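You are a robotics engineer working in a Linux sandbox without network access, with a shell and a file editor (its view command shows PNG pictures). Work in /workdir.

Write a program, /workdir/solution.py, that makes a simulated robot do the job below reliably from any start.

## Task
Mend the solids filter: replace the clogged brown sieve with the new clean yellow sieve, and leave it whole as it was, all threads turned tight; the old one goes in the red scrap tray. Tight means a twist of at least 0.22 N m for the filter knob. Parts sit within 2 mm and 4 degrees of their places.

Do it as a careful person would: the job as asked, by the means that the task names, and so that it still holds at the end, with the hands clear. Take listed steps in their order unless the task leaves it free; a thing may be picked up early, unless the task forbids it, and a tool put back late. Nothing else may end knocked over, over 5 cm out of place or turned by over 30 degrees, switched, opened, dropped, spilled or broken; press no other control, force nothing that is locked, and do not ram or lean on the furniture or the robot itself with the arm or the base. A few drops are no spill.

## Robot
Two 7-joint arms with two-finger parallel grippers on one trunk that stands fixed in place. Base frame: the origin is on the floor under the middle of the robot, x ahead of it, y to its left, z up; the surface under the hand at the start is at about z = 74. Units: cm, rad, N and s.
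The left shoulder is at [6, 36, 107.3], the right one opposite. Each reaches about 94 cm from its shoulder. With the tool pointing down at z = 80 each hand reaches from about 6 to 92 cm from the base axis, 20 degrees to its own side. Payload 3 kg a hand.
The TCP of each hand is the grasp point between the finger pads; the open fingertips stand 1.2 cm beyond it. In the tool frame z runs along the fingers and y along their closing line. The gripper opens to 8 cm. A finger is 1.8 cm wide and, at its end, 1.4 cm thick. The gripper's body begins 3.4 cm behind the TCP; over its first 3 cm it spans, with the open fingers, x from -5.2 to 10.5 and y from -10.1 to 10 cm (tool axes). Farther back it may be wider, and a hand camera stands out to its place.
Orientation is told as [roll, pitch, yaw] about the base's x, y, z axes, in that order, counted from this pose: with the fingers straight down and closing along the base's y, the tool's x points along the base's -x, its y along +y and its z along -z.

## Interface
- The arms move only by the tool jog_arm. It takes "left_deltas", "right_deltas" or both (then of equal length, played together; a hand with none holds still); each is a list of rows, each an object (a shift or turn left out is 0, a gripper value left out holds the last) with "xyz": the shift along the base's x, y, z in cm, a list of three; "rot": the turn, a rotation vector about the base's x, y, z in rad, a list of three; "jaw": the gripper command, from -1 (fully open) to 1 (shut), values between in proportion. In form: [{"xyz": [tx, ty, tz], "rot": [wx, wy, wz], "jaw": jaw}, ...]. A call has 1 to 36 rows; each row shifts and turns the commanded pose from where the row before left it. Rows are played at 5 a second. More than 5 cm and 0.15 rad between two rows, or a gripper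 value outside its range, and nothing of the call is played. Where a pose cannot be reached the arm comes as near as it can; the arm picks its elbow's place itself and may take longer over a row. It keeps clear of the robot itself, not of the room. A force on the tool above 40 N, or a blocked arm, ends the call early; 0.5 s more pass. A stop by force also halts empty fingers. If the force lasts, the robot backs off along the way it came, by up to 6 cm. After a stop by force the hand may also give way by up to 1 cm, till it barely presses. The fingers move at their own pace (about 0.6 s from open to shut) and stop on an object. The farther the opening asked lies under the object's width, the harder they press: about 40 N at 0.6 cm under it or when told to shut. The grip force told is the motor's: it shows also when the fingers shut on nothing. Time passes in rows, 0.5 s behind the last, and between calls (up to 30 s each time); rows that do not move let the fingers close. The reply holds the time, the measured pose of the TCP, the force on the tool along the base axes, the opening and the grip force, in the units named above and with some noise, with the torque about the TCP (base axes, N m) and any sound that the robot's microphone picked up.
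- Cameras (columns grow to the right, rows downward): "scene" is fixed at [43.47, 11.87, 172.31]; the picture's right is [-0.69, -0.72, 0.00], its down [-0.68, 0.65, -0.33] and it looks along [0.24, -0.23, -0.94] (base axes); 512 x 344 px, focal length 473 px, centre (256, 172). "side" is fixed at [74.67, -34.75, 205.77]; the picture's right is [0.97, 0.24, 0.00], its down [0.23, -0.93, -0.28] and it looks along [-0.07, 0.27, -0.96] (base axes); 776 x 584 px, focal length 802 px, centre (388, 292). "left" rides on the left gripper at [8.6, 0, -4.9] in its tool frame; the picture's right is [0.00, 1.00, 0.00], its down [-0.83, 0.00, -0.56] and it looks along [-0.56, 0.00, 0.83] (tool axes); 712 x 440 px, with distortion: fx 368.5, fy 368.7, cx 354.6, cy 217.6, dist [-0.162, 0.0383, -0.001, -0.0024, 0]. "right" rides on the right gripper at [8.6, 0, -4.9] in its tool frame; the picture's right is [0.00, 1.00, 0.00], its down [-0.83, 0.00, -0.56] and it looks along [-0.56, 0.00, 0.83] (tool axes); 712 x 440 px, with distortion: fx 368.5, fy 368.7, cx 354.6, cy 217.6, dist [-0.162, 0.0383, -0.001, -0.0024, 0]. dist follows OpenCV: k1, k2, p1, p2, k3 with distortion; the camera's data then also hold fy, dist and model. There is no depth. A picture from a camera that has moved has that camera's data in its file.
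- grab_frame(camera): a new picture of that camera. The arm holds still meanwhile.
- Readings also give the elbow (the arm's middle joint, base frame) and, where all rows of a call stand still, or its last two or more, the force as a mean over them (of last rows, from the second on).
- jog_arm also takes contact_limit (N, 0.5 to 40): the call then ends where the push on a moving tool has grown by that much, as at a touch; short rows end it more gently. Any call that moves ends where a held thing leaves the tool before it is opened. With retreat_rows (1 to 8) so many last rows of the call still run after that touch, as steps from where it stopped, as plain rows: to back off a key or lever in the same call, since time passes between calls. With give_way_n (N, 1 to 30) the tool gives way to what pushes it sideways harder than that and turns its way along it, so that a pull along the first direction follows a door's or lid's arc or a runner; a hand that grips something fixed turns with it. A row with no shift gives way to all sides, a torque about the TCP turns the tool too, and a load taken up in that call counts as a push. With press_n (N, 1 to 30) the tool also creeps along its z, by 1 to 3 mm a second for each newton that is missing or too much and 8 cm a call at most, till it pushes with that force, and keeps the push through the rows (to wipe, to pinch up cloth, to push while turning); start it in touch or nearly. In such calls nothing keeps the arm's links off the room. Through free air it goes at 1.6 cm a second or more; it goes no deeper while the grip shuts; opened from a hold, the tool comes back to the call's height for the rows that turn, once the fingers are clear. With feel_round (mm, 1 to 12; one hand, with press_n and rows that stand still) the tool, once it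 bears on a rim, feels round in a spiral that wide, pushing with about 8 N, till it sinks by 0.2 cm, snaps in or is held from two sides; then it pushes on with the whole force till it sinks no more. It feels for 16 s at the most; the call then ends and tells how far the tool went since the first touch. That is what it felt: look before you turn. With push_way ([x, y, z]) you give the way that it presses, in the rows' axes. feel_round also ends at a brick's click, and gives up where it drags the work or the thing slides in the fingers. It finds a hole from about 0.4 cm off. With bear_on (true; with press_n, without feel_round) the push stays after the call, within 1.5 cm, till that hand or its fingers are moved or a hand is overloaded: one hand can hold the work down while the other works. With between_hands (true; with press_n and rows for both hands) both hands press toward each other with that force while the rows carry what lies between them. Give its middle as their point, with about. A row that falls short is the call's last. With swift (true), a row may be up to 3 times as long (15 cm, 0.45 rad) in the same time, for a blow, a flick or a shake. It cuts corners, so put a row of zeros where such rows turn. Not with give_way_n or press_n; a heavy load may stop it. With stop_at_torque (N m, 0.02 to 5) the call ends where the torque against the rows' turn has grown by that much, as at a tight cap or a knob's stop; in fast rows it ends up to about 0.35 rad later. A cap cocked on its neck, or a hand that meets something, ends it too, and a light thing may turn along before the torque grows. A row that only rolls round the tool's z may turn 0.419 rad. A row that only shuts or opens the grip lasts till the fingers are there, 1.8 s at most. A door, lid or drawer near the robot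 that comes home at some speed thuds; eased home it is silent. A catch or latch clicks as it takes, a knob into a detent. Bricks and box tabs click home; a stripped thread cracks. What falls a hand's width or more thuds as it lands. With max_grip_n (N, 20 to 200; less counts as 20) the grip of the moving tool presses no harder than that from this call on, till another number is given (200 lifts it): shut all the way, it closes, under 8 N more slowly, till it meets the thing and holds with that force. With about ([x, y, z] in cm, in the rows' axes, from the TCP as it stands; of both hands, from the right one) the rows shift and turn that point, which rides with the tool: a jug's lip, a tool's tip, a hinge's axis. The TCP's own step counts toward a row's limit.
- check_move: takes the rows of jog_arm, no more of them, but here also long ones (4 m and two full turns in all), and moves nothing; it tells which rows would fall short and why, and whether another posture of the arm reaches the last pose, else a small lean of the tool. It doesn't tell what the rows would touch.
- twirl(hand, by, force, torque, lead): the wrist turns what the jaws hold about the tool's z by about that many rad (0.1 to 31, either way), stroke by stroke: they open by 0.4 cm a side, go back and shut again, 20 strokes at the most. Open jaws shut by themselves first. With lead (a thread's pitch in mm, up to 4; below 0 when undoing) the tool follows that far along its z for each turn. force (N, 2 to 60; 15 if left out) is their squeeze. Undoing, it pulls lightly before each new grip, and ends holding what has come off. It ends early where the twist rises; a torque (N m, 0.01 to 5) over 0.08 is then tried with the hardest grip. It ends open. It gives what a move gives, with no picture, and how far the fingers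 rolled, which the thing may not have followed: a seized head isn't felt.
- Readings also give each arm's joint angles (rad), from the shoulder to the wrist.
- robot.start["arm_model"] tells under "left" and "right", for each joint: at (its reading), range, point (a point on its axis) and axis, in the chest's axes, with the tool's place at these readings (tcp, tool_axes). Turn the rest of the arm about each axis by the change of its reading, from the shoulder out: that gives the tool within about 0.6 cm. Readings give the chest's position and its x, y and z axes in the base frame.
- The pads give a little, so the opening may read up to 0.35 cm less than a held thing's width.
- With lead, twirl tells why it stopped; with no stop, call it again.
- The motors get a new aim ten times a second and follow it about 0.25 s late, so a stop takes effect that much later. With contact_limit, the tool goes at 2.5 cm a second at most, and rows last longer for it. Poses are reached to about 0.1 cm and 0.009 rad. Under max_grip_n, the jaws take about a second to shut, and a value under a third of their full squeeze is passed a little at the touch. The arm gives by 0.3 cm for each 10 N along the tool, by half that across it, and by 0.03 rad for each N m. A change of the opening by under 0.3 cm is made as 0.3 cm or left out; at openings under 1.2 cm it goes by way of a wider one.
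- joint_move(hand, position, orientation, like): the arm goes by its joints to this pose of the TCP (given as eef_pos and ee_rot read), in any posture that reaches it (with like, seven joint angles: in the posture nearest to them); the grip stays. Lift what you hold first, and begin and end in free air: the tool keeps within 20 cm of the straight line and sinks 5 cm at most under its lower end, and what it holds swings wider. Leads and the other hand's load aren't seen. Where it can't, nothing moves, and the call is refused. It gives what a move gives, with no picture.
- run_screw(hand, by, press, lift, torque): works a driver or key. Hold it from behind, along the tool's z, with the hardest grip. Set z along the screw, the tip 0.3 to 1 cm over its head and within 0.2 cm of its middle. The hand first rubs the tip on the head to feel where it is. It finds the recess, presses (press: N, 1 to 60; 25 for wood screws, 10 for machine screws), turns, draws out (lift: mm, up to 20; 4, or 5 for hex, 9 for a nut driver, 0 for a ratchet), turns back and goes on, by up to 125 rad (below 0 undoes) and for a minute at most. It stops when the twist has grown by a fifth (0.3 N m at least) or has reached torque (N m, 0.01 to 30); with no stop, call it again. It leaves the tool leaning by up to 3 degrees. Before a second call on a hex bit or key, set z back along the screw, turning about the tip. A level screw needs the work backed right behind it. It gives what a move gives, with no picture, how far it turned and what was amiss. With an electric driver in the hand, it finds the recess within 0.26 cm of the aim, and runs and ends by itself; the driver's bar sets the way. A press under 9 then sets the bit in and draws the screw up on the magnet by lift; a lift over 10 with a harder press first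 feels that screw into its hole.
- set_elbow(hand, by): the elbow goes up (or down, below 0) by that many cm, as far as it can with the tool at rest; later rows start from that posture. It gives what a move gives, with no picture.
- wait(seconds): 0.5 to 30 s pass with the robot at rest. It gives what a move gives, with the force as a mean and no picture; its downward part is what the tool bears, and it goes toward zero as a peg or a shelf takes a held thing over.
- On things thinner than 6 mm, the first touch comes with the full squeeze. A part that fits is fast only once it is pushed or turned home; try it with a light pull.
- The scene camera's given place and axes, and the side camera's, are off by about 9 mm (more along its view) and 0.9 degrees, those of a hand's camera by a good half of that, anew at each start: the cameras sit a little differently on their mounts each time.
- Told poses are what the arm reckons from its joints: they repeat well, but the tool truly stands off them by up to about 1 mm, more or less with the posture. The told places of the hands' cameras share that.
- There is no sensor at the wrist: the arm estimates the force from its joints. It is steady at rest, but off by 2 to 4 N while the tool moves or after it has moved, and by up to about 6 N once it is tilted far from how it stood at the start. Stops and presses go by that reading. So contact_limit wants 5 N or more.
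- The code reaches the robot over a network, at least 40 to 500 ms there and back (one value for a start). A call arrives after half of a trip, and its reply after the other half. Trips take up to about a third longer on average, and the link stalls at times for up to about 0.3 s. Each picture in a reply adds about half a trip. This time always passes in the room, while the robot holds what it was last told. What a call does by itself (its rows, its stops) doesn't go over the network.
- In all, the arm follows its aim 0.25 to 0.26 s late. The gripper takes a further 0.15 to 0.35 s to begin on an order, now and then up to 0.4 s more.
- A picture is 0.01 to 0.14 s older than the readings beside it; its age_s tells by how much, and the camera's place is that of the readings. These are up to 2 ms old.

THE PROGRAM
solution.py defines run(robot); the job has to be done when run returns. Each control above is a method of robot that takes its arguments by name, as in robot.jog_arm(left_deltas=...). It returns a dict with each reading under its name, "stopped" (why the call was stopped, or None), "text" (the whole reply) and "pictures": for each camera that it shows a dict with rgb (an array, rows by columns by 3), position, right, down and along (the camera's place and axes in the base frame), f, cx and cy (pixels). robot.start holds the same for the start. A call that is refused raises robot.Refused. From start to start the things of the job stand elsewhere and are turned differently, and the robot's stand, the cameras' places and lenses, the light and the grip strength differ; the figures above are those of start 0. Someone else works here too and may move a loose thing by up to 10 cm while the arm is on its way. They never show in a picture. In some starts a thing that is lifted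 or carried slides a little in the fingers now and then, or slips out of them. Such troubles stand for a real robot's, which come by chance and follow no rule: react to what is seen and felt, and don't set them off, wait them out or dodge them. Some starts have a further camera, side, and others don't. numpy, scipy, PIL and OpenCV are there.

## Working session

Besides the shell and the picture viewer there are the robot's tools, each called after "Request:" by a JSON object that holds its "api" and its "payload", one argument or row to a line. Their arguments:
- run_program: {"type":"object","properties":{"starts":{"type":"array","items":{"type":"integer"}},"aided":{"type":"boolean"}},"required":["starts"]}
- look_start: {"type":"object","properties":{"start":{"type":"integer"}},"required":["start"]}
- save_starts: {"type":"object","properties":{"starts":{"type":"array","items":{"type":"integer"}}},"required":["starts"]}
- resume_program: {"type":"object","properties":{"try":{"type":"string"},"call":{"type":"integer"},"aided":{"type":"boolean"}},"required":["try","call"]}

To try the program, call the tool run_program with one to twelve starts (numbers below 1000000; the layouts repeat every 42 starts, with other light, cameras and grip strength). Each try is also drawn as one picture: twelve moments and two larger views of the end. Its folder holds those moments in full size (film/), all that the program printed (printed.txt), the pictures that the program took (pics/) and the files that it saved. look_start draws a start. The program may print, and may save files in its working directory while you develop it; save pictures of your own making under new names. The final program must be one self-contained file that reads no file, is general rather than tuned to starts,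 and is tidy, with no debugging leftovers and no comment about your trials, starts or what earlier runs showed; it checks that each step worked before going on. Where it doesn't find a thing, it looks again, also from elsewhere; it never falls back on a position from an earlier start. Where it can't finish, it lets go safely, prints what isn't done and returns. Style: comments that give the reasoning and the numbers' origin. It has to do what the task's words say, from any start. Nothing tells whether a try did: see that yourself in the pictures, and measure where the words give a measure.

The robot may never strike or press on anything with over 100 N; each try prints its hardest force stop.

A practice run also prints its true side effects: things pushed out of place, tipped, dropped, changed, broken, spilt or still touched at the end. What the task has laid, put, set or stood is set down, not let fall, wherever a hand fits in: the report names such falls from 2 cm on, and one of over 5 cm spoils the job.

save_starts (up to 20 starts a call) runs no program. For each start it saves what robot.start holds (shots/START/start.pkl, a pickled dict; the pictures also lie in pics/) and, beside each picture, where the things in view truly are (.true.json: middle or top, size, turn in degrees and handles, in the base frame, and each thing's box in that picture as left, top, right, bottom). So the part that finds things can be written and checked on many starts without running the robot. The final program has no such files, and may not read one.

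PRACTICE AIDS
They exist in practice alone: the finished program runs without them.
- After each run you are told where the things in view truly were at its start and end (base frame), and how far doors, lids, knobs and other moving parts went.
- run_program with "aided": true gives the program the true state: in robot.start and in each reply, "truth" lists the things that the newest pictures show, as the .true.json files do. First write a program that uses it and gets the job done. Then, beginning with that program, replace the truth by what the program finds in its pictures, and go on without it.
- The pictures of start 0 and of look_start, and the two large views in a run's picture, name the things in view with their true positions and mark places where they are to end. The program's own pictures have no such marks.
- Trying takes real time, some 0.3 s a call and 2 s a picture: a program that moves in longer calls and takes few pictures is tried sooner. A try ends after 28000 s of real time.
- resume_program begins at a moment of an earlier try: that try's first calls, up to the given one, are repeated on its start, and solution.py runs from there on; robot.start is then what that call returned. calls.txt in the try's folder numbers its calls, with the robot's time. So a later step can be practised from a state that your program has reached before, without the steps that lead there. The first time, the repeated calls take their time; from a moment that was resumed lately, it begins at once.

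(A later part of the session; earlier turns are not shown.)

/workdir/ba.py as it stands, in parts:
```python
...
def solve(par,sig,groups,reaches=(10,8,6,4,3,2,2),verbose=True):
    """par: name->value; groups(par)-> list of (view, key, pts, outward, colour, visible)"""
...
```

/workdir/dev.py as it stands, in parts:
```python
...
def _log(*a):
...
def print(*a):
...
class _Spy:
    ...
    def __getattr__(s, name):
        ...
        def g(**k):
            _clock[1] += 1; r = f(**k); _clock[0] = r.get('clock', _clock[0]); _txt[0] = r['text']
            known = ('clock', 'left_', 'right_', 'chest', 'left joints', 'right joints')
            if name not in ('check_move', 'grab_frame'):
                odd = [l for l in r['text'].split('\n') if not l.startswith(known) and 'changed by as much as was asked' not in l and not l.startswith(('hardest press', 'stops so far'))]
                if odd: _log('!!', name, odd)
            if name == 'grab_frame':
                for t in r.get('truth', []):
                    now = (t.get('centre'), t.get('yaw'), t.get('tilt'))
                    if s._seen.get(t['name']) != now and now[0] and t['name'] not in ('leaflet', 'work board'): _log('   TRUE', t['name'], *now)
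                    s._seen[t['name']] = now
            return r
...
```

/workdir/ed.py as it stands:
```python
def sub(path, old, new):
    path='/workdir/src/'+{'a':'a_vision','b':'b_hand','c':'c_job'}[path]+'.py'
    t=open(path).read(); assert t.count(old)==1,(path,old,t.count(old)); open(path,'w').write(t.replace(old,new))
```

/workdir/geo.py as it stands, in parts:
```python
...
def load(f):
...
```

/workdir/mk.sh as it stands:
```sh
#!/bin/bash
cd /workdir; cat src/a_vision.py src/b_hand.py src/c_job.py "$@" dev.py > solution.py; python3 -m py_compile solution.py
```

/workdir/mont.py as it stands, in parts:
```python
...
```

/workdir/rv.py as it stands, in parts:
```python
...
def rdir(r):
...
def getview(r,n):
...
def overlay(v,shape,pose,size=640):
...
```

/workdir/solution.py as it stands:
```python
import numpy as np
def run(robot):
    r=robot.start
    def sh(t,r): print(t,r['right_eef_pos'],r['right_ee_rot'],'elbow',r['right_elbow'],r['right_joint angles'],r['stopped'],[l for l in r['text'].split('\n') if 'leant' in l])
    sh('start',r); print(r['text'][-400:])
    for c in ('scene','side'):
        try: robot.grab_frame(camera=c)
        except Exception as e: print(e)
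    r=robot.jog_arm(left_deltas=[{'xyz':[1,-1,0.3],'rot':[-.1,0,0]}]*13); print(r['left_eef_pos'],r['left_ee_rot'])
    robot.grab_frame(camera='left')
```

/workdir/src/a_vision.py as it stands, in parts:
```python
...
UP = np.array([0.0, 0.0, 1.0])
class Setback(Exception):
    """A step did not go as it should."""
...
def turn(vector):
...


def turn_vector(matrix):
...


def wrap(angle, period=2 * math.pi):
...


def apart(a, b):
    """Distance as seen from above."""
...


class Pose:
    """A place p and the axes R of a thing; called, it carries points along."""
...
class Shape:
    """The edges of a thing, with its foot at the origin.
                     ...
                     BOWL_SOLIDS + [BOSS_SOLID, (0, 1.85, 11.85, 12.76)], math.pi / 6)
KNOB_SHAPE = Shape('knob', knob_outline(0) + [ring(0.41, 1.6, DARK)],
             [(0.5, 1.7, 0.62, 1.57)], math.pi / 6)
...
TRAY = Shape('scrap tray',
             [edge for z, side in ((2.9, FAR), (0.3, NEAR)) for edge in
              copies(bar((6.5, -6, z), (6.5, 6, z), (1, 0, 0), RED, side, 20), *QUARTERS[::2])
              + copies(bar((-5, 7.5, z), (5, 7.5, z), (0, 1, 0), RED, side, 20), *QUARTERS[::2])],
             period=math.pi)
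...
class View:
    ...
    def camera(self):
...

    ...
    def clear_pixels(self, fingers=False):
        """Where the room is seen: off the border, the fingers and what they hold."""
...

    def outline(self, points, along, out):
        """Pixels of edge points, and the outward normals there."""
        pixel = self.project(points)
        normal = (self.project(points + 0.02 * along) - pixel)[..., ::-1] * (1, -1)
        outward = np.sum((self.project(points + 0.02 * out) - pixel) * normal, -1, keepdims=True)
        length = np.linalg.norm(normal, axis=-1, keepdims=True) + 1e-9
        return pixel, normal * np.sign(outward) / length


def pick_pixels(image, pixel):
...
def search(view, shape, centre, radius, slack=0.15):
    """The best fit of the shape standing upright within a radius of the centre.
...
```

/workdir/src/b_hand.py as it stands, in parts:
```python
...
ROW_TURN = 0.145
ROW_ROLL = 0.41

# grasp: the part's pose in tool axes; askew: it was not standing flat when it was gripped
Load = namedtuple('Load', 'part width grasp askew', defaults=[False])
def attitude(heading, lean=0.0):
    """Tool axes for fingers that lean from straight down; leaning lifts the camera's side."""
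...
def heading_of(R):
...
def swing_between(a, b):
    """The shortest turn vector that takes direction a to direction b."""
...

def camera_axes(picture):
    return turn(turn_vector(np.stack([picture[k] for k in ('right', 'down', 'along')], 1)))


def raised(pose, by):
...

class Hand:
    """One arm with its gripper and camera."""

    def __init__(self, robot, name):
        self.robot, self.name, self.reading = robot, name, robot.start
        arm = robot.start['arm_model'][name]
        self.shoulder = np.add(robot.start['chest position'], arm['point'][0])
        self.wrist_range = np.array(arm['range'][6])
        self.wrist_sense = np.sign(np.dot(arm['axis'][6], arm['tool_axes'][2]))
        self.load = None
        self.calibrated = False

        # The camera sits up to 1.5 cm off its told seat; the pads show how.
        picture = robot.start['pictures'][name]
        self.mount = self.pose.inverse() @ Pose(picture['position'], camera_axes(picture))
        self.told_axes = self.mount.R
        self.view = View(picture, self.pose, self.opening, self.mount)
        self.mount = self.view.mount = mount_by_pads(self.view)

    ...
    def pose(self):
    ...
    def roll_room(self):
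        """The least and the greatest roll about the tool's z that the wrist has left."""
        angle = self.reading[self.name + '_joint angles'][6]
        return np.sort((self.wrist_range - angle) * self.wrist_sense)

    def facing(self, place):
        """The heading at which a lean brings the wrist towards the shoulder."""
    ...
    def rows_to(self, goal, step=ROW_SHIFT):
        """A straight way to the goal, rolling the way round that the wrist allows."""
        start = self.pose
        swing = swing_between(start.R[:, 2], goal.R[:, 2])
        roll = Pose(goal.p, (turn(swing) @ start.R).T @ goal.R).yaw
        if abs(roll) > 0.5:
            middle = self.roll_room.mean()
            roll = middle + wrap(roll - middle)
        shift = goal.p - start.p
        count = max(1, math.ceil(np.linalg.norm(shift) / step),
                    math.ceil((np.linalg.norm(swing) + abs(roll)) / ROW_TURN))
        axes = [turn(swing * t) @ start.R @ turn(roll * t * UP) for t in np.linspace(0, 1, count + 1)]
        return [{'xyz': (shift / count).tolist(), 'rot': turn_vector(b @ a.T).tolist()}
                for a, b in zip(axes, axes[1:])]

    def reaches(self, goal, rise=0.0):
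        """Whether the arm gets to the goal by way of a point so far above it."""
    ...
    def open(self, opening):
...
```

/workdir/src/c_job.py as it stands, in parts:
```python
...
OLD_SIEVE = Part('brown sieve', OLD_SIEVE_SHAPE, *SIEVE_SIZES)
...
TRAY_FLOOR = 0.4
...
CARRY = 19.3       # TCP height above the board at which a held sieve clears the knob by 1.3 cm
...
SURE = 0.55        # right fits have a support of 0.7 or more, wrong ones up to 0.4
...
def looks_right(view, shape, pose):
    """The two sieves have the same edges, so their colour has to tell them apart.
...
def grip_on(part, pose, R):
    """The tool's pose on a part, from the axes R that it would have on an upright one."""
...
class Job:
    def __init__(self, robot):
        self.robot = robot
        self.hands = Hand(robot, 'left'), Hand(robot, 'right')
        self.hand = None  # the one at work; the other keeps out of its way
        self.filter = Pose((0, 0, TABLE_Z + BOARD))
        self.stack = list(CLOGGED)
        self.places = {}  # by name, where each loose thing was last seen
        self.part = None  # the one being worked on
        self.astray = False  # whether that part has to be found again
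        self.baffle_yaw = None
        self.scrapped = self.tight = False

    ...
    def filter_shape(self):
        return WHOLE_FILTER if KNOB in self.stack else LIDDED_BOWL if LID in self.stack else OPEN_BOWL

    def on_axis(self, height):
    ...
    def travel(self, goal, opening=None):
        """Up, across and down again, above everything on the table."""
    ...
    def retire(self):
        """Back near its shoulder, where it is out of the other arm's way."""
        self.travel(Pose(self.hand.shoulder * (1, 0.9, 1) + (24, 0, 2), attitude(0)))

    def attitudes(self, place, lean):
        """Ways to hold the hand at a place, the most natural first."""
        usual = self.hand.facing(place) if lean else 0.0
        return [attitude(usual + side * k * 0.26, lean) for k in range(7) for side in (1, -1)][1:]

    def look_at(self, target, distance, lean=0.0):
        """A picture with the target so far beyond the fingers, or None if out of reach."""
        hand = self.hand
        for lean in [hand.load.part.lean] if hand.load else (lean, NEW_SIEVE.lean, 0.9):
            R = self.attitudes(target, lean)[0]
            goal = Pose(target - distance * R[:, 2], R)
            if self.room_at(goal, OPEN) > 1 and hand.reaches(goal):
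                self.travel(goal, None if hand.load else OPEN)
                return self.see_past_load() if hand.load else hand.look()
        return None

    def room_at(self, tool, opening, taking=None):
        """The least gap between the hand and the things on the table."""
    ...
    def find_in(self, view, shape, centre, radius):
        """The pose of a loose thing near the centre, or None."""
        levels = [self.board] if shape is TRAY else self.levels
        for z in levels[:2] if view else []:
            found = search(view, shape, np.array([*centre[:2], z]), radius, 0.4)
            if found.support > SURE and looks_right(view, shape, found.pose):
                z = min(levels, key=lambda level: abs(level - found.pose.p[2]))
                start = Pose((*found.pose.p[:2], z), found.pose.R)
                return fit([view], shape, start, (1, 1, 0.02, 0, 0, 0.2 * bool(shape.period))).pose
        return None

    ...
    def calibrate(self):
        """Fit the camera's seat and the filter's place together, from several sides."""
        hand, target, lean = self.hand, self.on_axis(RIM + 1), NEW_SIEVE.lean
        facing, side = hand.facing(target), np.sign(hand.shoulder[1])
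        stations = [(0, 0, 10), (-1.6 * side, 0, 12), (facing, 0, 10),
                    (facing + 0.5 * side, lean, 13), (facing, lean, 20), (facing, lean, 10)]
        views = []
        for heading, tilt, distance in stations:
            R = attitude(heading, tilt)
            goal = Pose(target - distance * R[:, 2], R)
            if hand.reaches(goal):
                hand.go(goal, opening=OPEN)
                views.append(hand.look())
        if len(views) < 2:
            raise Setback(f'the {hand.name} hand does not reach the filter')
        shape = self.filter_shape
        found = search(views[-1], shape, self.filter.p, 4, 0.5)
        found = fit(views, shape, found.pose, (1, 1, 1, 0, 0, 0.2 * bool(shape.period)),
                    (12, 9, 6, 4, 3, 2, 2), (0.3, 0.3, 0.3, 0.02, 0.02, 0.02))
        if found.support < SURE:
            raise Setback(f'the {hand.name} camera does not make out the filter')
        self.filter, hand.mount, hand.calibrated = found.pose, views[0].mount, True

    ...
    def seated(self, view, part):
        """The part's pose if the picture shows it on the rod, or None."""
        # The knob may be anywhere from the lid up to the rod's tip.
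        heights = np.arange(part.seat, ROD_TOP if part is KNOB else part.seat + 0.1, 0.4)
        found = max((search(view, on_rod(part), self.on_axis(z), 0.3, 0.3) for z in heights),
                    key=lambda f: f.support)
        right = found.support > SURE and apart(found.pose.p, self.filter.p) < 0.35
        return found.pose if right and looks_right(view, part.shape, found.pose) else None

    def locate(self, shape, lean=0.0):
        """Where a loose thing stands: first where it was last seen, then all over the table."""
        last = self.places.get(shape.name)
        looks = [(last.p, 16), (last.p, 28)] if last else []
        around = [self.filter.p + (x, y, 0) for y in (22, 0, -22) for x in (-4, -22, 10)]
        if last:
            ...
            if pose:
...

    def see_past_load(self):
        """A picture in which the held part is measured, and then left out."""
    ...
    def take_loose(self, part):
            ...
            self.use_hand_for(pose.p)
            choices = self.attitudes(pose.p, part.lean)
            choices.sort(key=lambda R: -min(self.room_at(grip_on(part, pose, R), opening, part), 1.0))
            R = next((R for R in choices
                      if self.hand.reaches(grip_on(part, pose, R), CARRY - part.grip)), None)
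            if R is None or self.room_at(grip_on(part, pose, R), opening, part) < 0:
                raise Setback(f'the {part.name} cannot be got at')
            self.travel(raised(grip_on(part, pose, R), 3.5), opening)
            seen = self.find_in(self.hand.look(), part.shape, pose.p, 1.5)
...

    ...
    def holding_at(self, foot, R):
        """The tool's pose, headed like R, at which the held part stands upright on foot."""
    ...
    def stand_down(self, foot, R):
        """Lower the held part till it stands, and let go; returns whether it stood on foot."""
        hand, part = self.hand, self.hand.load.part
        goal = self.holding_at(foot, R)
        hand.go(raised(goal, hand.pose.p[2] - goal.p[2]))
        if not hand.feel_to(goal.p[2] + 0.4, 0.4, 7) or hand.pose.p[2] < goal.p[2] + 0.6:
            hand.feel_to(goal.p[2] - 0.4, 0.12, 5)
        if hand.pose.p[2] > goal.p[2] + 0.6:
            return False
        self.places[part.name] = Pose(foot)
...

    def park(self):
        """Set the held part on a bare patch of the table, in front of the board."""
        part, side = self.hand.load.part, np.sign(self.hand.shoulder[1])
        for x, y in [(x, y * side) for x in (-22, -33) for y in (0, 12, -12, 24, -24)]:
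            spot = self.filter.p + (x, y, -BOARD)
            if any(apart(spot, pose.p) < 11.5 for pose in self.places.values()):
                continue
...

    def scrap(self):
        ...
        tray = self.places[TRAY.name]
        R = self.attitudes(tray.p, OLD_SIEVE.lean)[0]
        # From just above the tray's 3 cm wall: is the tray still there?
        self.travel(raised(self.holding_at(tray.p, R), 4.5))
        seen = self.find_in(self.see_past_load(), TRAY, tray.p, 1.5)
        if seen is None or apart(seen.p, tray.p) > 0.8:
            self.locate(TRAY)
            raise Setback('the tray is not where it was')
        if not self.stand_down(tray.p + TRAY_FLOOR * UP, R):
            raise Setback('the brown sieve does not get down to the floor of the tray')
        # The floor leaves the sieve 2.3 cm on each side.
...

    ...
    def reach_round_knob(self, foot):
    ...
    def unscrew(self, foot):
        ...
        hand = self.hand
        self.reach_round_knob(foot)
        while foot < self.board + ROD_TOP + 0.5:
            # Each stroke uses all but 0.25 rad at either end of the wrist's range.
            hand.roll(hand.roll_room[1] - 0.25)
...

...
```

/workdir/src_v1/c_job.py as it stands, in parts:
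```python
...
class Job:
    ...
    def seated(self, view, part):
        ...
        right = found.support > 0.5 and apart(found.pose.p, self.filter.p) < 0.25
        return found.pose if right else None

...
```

View /workdir/v/a.png

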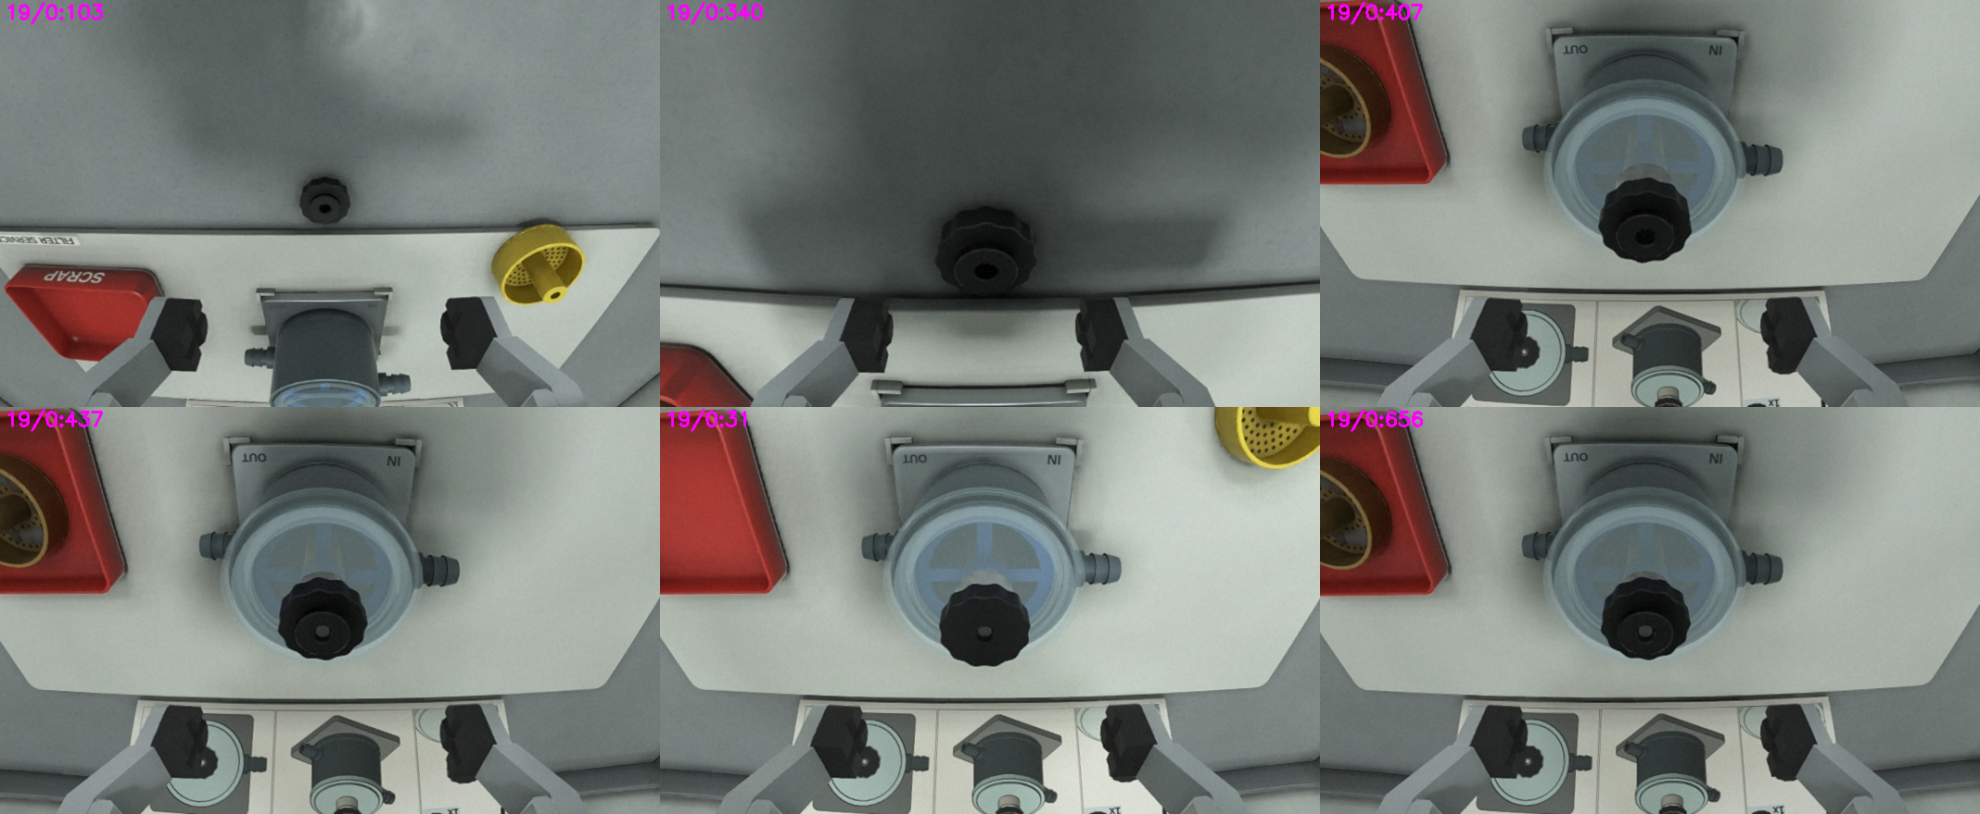

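```bash
cd /workdir && cp -r src src_v2 && python3 - <<'E'
from ed import sub
# ---------------- posture model
sub('b','''class Hand:
    """One arm with its gripper and camera."""

    def __init__(self, robot, name):
        self.robot, self.name, self.reading = robot, name, robot.start
        arm = robot.start['arm_model'][name]
        self.shoulder = np.add(robot.start['chest position'], arm['point'][0])
        self.wrist_range = np.array(arm['range'][6])
        self.wrist_sense = np.sign(np.dot(arm['axis'][6], arm['tool_axes'][2]))
        self.load = None
''','''class Linkage:
    """An arm's seven joints, to foresee its posture."""

    def __init__(self, model, chest):
        self.at, self.axes, self.range = (np.array(model[key]) for key in ('at', 'axis', 'range'))
        self.points = np.add(model['point'], chest)
        self.tool = Pose(np.add(model['tcp'], chest), turn(turn_vector(np.transpose(model['tool_axes']))))
        self.wrist_sense = np.sign(self.axes[6] @ self.tool.R[:, 2])

    def posture(self, goal):
        """The joint angles for a tool pose with the elbow up (third joint at 0), or None."""
        angles, middle = self.at.copy(), self.range[6].mean()
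        angles[6] += self.wrist_sense * roll_between(self.tool.R, goal.R)
        for _ in range(40):  # damped Newton steps; 30 cm weigh as much as 1 rad
            link, lines = Pose((0, 0, 0)), []
            for point, axis, R in zip(self.points, self.axes,
                                      turn(self.axes * (angles - self.at)[:, None])):
                lines.append((link(point), link.R @ axis))
                link = link @ Pose(point - R @ point, R)
            tool, (points, axes) = link @ self.tool, np.transpose(lines, (1, 0, 2))
            miss = np.r_[(goal.p - tool.p) / 30, turn_vector(goal.R @ tool.R.T), -angles[2]]
            if np.linalg.norm(miss) < 0.003:
                return np.r_[angles[:6], middle + wrap(angles[6] - middle)]
            slope = np.c_[np.cross(axes, tool.p - points) / 30, axes, np.arange(7) == 2]
            step = np.linalg.solve(slope @ slope.T + 1e-3 * np.eye(7), slope @ miss)
            angles += step / max(1, np.abs(step).max() / 0.4)
        return None

    def ease(self, goal):
        """How far, in rad, the posture for a tool pose stays from trouble.

        With the hand in line with the forearm (sixth joint at 0), the wrist flips
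        and throws the elbow out towards the side wall. The elbow is straight at 0.47.
        A joint's end is no trouble till it is reached, so it counts 0.3 rad less.
        """
        angles = self.posture(goal)
        if angles is None:
            return -1.0
        ends = np.minimum(angles - self.range[:, 0], self.range[:, 1] - angles).min()
        return min(angles[5], angles[3] - 0.47, ends + 0.3 if ends > 0 else ends)


class Hand:
    """One arm with its gripper and camera."""

    def __init__(self, robot, name):
        self.robot, self.name, self.reading = robot, name, robot.start
        self.arm = Linkage(robot.start['arm_model'][name], robot.start['chest position'])
        self.shoulder = self.arm.points[0]
        self.side = np.sign(self.shoulder[1])
        self.load = None
''')
sub('b','''def camera_axes(picture):''','''def roll_between(a, b):
    """The roll about z that is left from axes a to axes b after that swing."""
    return Pose((0, 0, 0), (turn(swing_between(a[:, 2], b[:, 2])) @ a).T @ b).yaw


def camera_axes(picture):''')
sub('b','''np.sort((self.wrist_range - angle) * self.wrist_sense)''','''np.sort((self.arm.range[6] - angle) * self.arm.wrist_sense)''')
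sub('b','''        swing = swing_between(start.R[:, 2], goal.R[:, 2])
        roll = Pose(goal.p, (turn(swing) @ start.R).T @ goal.R).yaw
''','''        swing, roll = swing_between(start.R[:, 2], goal.R[:, 2]), roll_between(start.R, goal.R)
''')
sub('b','''ROW_ROLL = 0.41
''','''ROW_ROLL = 0.41
AT_EASE = 0.55     # with this margin in its posture, the arm follows a straight way calmly
''')
sub('c','''        """Ways to hold the hand at a place, the most natural first."""
        usual = self.hand.facing(place) if lean else 0.0
        return [attitude(usual + side * k * 0.26, lean) for k in range(7) for side in (1, -1)][1:]
''','''        """Ways to hold the hand over a place, the best first.

        Leaning straight towards the shoulder would bring the hand in line with
        the forearm, so the lean is turned aside, by choice away from the wall.
        """
        hand = self.hand
        steps = sorted(range(-11, 13), key=abs)
        if not lean:
            return [attitude(0.26 * k) for k in steps[:13]]
        usual = hand.facing(place) + 1.04 * hand.side
        choices = [attitude(usual + 0.26 * k * hand.side, lean) for k in steps]
        heights = self.board + 5, self.board + CARRY + 3
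        return sorted(choices, key=lambda R: -min(
            AT_EASE, *(hand.arm.ease(Pose((*place[:2], z), R)) for z in heights)))
''')
sub('c','''            goal = Pose(target - distance * R[:, 2], R)
            if self.room_at(goal, OPEN) > 1 and hand.reaches(goal):
''','''            # From afar, the tool's axis runs up to the picture's edge; 24 degrees is its middle.
            goal = Pose(target - distance * R[:, 2] + 0.45 * max(distance - 14, 0) * R[:, 0] * (not hand.load), R)
            if self.room_at(goal, OPEN) > 1 and hand.arm.ease(goal) > 0.3 and hand.reaches(goal):
''')
sub('c','''        facing, side = hand.facing(target), np.sign(hand.shoulder[1])
        stations = [(0, 0, 10), (-1.6 * side, 0, 12), (facing, 0, 10),
                    (facing + 0.5 * side, lean, 13), (facing, lean, 20), (facing, lean, 10)]
''','''        best = heading_of(self.attitudes(target, lean)[0])
        stations = [(0, 0, 10), (-1.6 * hand.side, 0, 12), (hand.facing(target) + 0.3 * hand.side, 0, 10),
                    (best + 0.4 * hand.side, lean, 13), (best, lean, 20), (best, lean, 10)]
''')
sub('c','''            if hand.reaches(goal):
                hand.go(goal, opening=OPEN)''','''            if hand.arm.ease(goal) > 0.3 and hand.reaches(goal):
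                hand.go(goal, opening=OPEN)''')
sub('c','''        part, side = self.hand.load.part, np.sign(self.hand.shoulder[1])
        for x, y in [(x, y * side) for x in (-22, -33) for y in (0, 12, -12, 24, -24)]:
            spot = self.filter.p + (x, y, -BOARD)
            if''','''        hand, part = self.hand, self.hand.load.part
        spots = [self.filter.p + (x, y * hand.side, -BOARD)
                 for x in (-22, -33) for y in (0, -12, 12, -24, 24)]
        # Close to the shoulder, the forearm stands nearly in line with an upright hand.
        spots.sort(key=lambda spot: -min(apart(spot, hand.shoulder), 47))
        for spot in spots:
            if''')
sub('c','''(1, 0.9, 1) + (24, 0, 2)''','''(1, 0.85, 1) + (25, 0, 3)''')
# ---------------- knob sighting, sieve colour
sub('a','''KNOB_SHAPE = Shape(''','''CLOSED_BOWL = Shape('filter with its knob anywhere on the rod', THROUGH_LID,
                    BOWL_SOLIDS + [BOSS_SOLID, (0, 2.0, 11.2, 14.0)])
KNOB_SHAPE = Shape(''')
sub('c','''        return WHOLE_FILTER if KNOB in self.stack else LIDDED_BOWL if LID in self.stack else OPEN_BOWL
''','''        if KNOB in self.stack:
            return CLOSED_BOWL if self.opened else WHOLE_FILTER
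        return LIDDED_BOWL if LID in self.stack else OPEN_BOWL
''')
sub('c','''        self.scrapped = self.tight = False''','''        self.opened = self.scrapped = self.tight = False''')
sub('c','''        self.reach_round_knob(foot)
        while foot''','''        self.reach_round_knob(foot)
        self.opened = True
        while foot''')
sub('c','''        return found.pose if right and looks_right(view, part.shape, found.pose) else None''','''        return found.pose if right else None''')
# ---------------- tray by its red outline
sub('a','''    def outline(self, points, along, out):''','''    def only_red(self):
        """A copy that shows nothing but the outline of the largest red patch."""
        r, g, b = np.moveaxis(self.rgb, 2, 0)
        # Brown and yellow have more green than blue; red has not.
        red = (r - g > 12 + 2 * np.abs(g - b)) & (r > 1.25 * g)
        patches = cv2.findContours(red.astype(np.uint8), cv2.RETR_EXTERNAL, cv2.CHAIN_APPROX_SIMPLE)[0]
        view = copy.copy(self)
        view.rgb = np.zeros_like(self.rgb)
        if patches:
            cv2.fillConvexPoly(view.rgb, cv2.convexHull(max(patches, key=cv2.contourArea)), (100, 0, 0))
        view.rgb = cv2.GaussianBlur(view.rgb, (0, 0), 1.0)
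        return view

    def outline(self, points, along, out):''')
sub('c','''        levels = [self.board] if shape is TRAY else self.levels
        for z''','''        levels = self.levels
        if view and shape is TRAY:
            view, levels = view.only_red(), [self.board]
        for z''')
E
cat > t16.py <<'E'
from rv import *
import json
ims=[]
for s,f in ((1,(60.6,-25)),(3,(75.6,-35)),(6,(60.6,-20)),(11,(65.6,-30)),(14,(75.6,-25)),(22,(70.6,-35)),(37,(75.6,-30))):
    L=open(rdir(f'19/{s}')+'/printed.txt').read()
    for n in sorted(set(int(x) for x in re.findall(r'search view(\d+) scrap tray',L)))[:3]:
        if n<10: continue
        v=getview(f'19/{s}',n)
        if v.load:
            sh=OLD_SIEVE_SHAPE; v.blocks.append((v.tool@Pose(v.load[1],v.load[2]))(sh.at*1.03))
        w=v.only_red(); r=search(w,TRAY,np.array([f[0]+3,f[1]+2,75]),12,.4); print(s,n,(r.pose.p-(*f,75)).round(2),round(r.pose.yaw,2),round(r.support,2))
        if len(ims)<6: w.lens=dict(w.lens,rgb=(0.6*v.rgb+w.rgb).clip(0,255)); ims.append(overlay(w,TRAY,r.pose,400))
cv2.imwrite('v/a.png',np.vstack([np.hstack(ims[:3]),np.hstack(ims[3:6])]))
E
OMP_NUM_THREADS=1 python3 t16.py
```

```text
1 162 [0.06 0.02 0.18] -0.0 0.75
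1 182 [ 2.   -0.    0.16] -0.0 0.56
1 188 [ 1.5  -0.02  0.15] 0.05 0.5
3 154 [ 0.07 -0.03  0.12] 0.0 0.75
3 174 [ 2.   -0.    0.06] 0.0 0.55
3 180 [ 1.5  -0.02  0.06] 0.0 0.58
6 190 [-0.04 -0.12  0.11] 0.01 0.9
6 211 [ 2.   -0.11  0.1 ] 0.0 0.55
6 217 [-0.06 -0.1   0.12] 0.0 1.0
11 151 [ 0.12 -0.01  0.1 ] 0.0 0.76
11 171 [ 2.   -0.    0.06] 0.0 0.55
11 177 [ 2.   -0.    0.09] 0.0 0.53
14 161 [0.11 0.02 0.12] 0.0 0.75
14 183 [ 2.   -0.02  0.09] 0.0 0.55
22 150 [ 0.03 -0.1   0.1 ] -0.01 0.8
22 172 [ 2.   -0.14  0.07] -0.0 0.56
22 178 [-0.03 -0.12  0.12] -0.01 1.0
37 160 [ 0.06 -0.03  0.16] -0.0 0.76
37 181 [ 1.5  -0.03  0.12] -3.14 0.59
37 187 [-0.07 -0.02  0.15] -0.0 1.0
```

```bash
cd /workdir && python3 - <<'E'
from ed import sub
sub('a','''        likely = pick_pixels(view.clear_pixels(), pixel)
        if shape is TRAY:
            likely &= pick_pixels(view.rgb, pixel) @ RED > 20
''','''        likely = pick_pixels(view.rgb @ RED > 20 if shape is TRAY else view.clear_pixels(), pixel)
''')
E
OMP_NUM_THREADS=1 python3 t16.py; grep -n "class Linkage\|only_red\|CLOSED_BOWL" src/*.py
```

```text
1 162 [0.06 0.02 0.18] -0.0 0.75
1 182 [0.04 0.   0.16] -0.0 1.0
1 188 [-1.07 -0.15  0.15] 0.05 1.0
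3 154 [ 0.07 -0.03  0.12] 0.0 0.75
3 174 [ 0.01 -0.    0.06] 0.0 1.0
3 180 [-0.   -0.02  0.05] 0.0 1.0
6 190 [-0.04 -0.12  0.11] 0.01 0.9
6 211 [-0.02 -0.12  0.09] 0.0 1.0
6 217 [-0.06 -0.1   0.12] 0.0 1.0
11 151 [ 0.12 -0.01  0.1 ] 0.0 0.76
11 171 [ 0.   -0.    0.06] 0.0 1.0
11 177 [-0.05 -0.01  0.09] 0.0 1.0
14 161 [0.11 0.02 0.12] 0.0 0.75
14 183 [-0.01 -0.02  0.08] 0.0 1.0
22 150 [ 0.03 -0.1   0.1 ] -0.01 0.8
22 172 [ 0.01 -0.13  0.07] -0.0 1.0
22 178 [-0.03 -0.12  0.12] -0.01 1.0
37 160 [ 0.06 -0.03  0.16] -0.0 0.76
37 181 [-0.   -0.03  0.12] -0.0 1.0
37 187 [-0.07 -0.02  0.15] -0.0 1.0
src/a_vision.py:168:CLOSED_BOWL = Shape('filter with its knob anywhere on the rod', THROUGH_LID,
src/a_vision.py:247:    def only_red(self):
src/b_hand.py:58:class Linkage:
src/c_job.py:93:            return CLOSED_BOWL if self.opened else WHOLE_FILTER
src/c_job.py:178:            view, levels = view.only_red(), [self.board]
```

```bash
cd /workdir && python3 - <<'E'
from ed import sub
sub('c','''    def look_at(self, target''','''    def roomy_attitude(self, place, part, tool_for, opening):
        """The best attitude whose pose, tool_for(R), is in reach and touches nothing."""
        room = [(min(self.room_at(tool_for(R), opening, part), 1.0), R)
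                for R in self.attitudes(place, part.lean)]
        for gap, R in sorted(room, key=lambda choice: -choice[0]):
            if gap > 0 and self.hand.reaches(tool_for(R), self.board + CARRY - tool_for(R).p[2]):
                return R
        raise Setback(f'the hand has no room for the {part.name} at {place.round(1)}')

    def look_at(self, target''')
sub('c','''            choices = self.attitudes(pose.p, part.lean)
            choices.sort(key=lambda R: -min(self.room_at(grip_on(part, pose, R), opening, part), 1.0))
            R = next((R for R in choices
                      if self.hand.reaches(grip_on(part, pose, R), CARRY - part.grip)), None)
            if R is None or self.room_at(grip_on(part, pose, R), opening, part) < 0:
                raise Setback(f'the {part.name} cannot be got at')
''','''            R = self.roomy_attitude(pose.p, part, lambda R: grip_on(part, pose, R), opening)
''')
sub('c','''        R = self.attitudes(tray.p, OLD_SIEVE.lean)[0]
        # From just above the tray's 3 cm wall: is the tray still there?
        self.travel(raised(self.holding_at(tray.p, R), 4.5))
        seen = self.find_in(self.see_past_load(), TRAY, tray.p, 1.5)
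        if seen is None or apart(seen.p, tray.p) > 0.8:
            self.locate(TRAY)
            raise Setback('the tray is not where it was')
        if not self.stand_down(tray.p + TRAY_FLOOR * UP, R):
''','''        R = self.roomy_attitude(tray.p, OLD_SIEVE, lambda R: self.holding_at(tray.p, R), 4.0)
        # From just above the tray's 3 cm wall: is the tray still there?
        self.travel(raised(self.holding_at(tray.p, R), 4.5))
        seen = self.find_in(self.see_past_load(), TRAY, tray.p, 4)
        if seen is None or apart(seen.p, tray.p) > 1.5:
            self.locate(TRAY)
            raise Setback('the tray is not where it was')
        tray = self.places[TRAY.name] = seen
        if not self.stand_down(tray.p + TRAY_FLOOR * UP, R):
''')
sub('c','''            if found.support > SURE and looks_right(view, shape, found.pose):
                z = min''','''            # Two facing walls, which leave the tray's place open, give up to 0.6.
            if found.support > (0.65 if shape is TRAY else SURE) and looks_right(view, shape, found.pose):
                z = min''')
sub('c','''        looks = [(last.p, 16), (last.p, 28)] if last else []''','''        looks = [(last.p, 21 if shape is TRAY else 16), (last.p, 28)] if last else []''')
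s=open('dev.py').read()
s=s.replace("""            if name == 'grab_frame':
""","""            if name in ('jog_arm', 'twirl', 'joint_move', 'set_elbow'):
                for h in ('left', 'right'):
                    q, e = r[h + '_joint angles'], r[h + '_elbow']
                    if (q[5] < .25 or abs(q[4]) > 1.7 or abs(e[1]) > 42) and s._seen.get(h) != round(q[4], 1): _log('POSTURE', h, q, e, r[h + '_eef_pos'])
                    s._seen[h] = round(q[4], 1)
            if name == 'grab_frame':
""")
open('dev.py','w').write(s)
E
./mk.sh && python3 - <<'E'
import pickle,time
exec(open('/workdir/solution.py').read().split('# ======== dev')[0])
np.set_printoptions(precision=2,suppress=True,linewidth=200)
class Rb: start=pickle.load(open('/workdir/shots/0/start.pkl','rb'))
J=Job(Rb)
for h in J.hands:
    J.hand=h; print(h.name,h.arm.wrist_sense,h.arm.posture(h.pose),h.arm.at)
    for p in ((63.1,-1.5),(78.1,3.5),(78.1,-11.5),(60.6,-35),(52,20),(85,30),(52,33)):
        t=time.time(); p=np.array([*p,75]); R=J.attitudes(p,.58)[0]
        print(p,round(wrap(heading_of(R)-h.facing(p)),2),[round(h.arm.ease(Pose((*p[:2],z),R)),2) for z in (80,97)],h.arm.posture(Pose((*p[:2],80),R)),round(time.time()-t,2))
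    g=Pose(h.shoulder*(1,.85,1)+(25,0,3),attitude(0)); print('retire',h.arm.posture(g),h.arm.ease(g))
E
```

```text
left -1.0 [ 0.28 -0.29  0.    2.42 -0.    1.01  0.28] [ 0.12 -0.3   0.16  2.42  0.05  1.01  0.24]
[63.1 -1.5 75. ] 1.04 [np.float64(0.61), np.float64(0.78)] [ 0.64  0.74 -0.    1.76 -1.02  0.61 -1.19] 0.1
[78.1  3.5 75. ] 1.04 [np.float64(0.75), np.float64(0.82)] [ 0.5   1.05  0.    1.22 -0.79  0.76 -1.48] 0.2
[ 78.1 -11.5  75. ] 0.52 [np.float64(0.41), np.float64(0.57)] [ 0.6   1.27  0.    0.88 -0.57  0.55 -2.18] 0.28
[ 60.6 -35.   75. ] 1.04 [-1.0, -1.0] None 0.37
[52 20 75] 1.3 [np.float64(0.63), np.float64(0.85)] [ 0.43  0.39  0.    2.36 -1.17  0.63 -0.69] 0.1
[85 30 75] 1.04 [np.float64(0.74), np.float64(0.81)] [ 0.15  1.05  0.    1.21 -0.79  0.77 -1.48] 0.38
[52 33 75] 1.3 [np.float64(0.62), np.float64(0.83)] [ 0.16  0.35  0.    2.44 -1.21  0.62 -0.64] 0.12
retire [ 0.21 -1.02  0.    2.8  -0.    1.36  0.21] 0.5392142673743805
right 1.0 [ 0.15 -0.15  0.    2.1   0.    1.2   0.15] [ 0.09 -0.16  0.06  2.1   0.01  1.2   0.14]
[63.1 -1.5 75. ] -1.04 [np.float64(0.59), np.float64(0.76)] [ 0.6   0.71 -0.    1.82 -1.06  0.59 -1.15] 0.14
[78.1  3.5 75. ] -0.78 [np.float64(0.62), np.float64(0.76)] [ 0.54  1.11 -0.    1.13 -0.76  0.62 -1.75] 0.38
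[ 78.1 -11.5  75. ] -1.04 [np.float64(0.71), np.float64(0.88)] [ 0.4   0.95 -0.    1.4  -0.85  0.71 -1.39] 0.3
[ 60.6 -35.   75. ] -1.3 [np.float64(0.66), np.float64(0.87)] [ 0.11  0.5   0.    2.18 -1.08  0.66 -0.81] 0.07
[52 20 75] -1.04 [np.float64(0.65), np.float64(0.83)] [ 0.95  0.84 -0.    1.58 -0.93  0.65 -1.3 ] 0.2
[85 30 75] -1.04 [-1.0, -1.0] None 0.41
[52 33 75] -0.78 [np.float64(0.61), np.float64(0.71)] [ 1.03  1.14  0.    1.08 -0.74  0.64 -1.78] 0.49
retire [ 0.21 -1.02  0.    2.8   0.    1.36  0.21] 0.539687097369234
```

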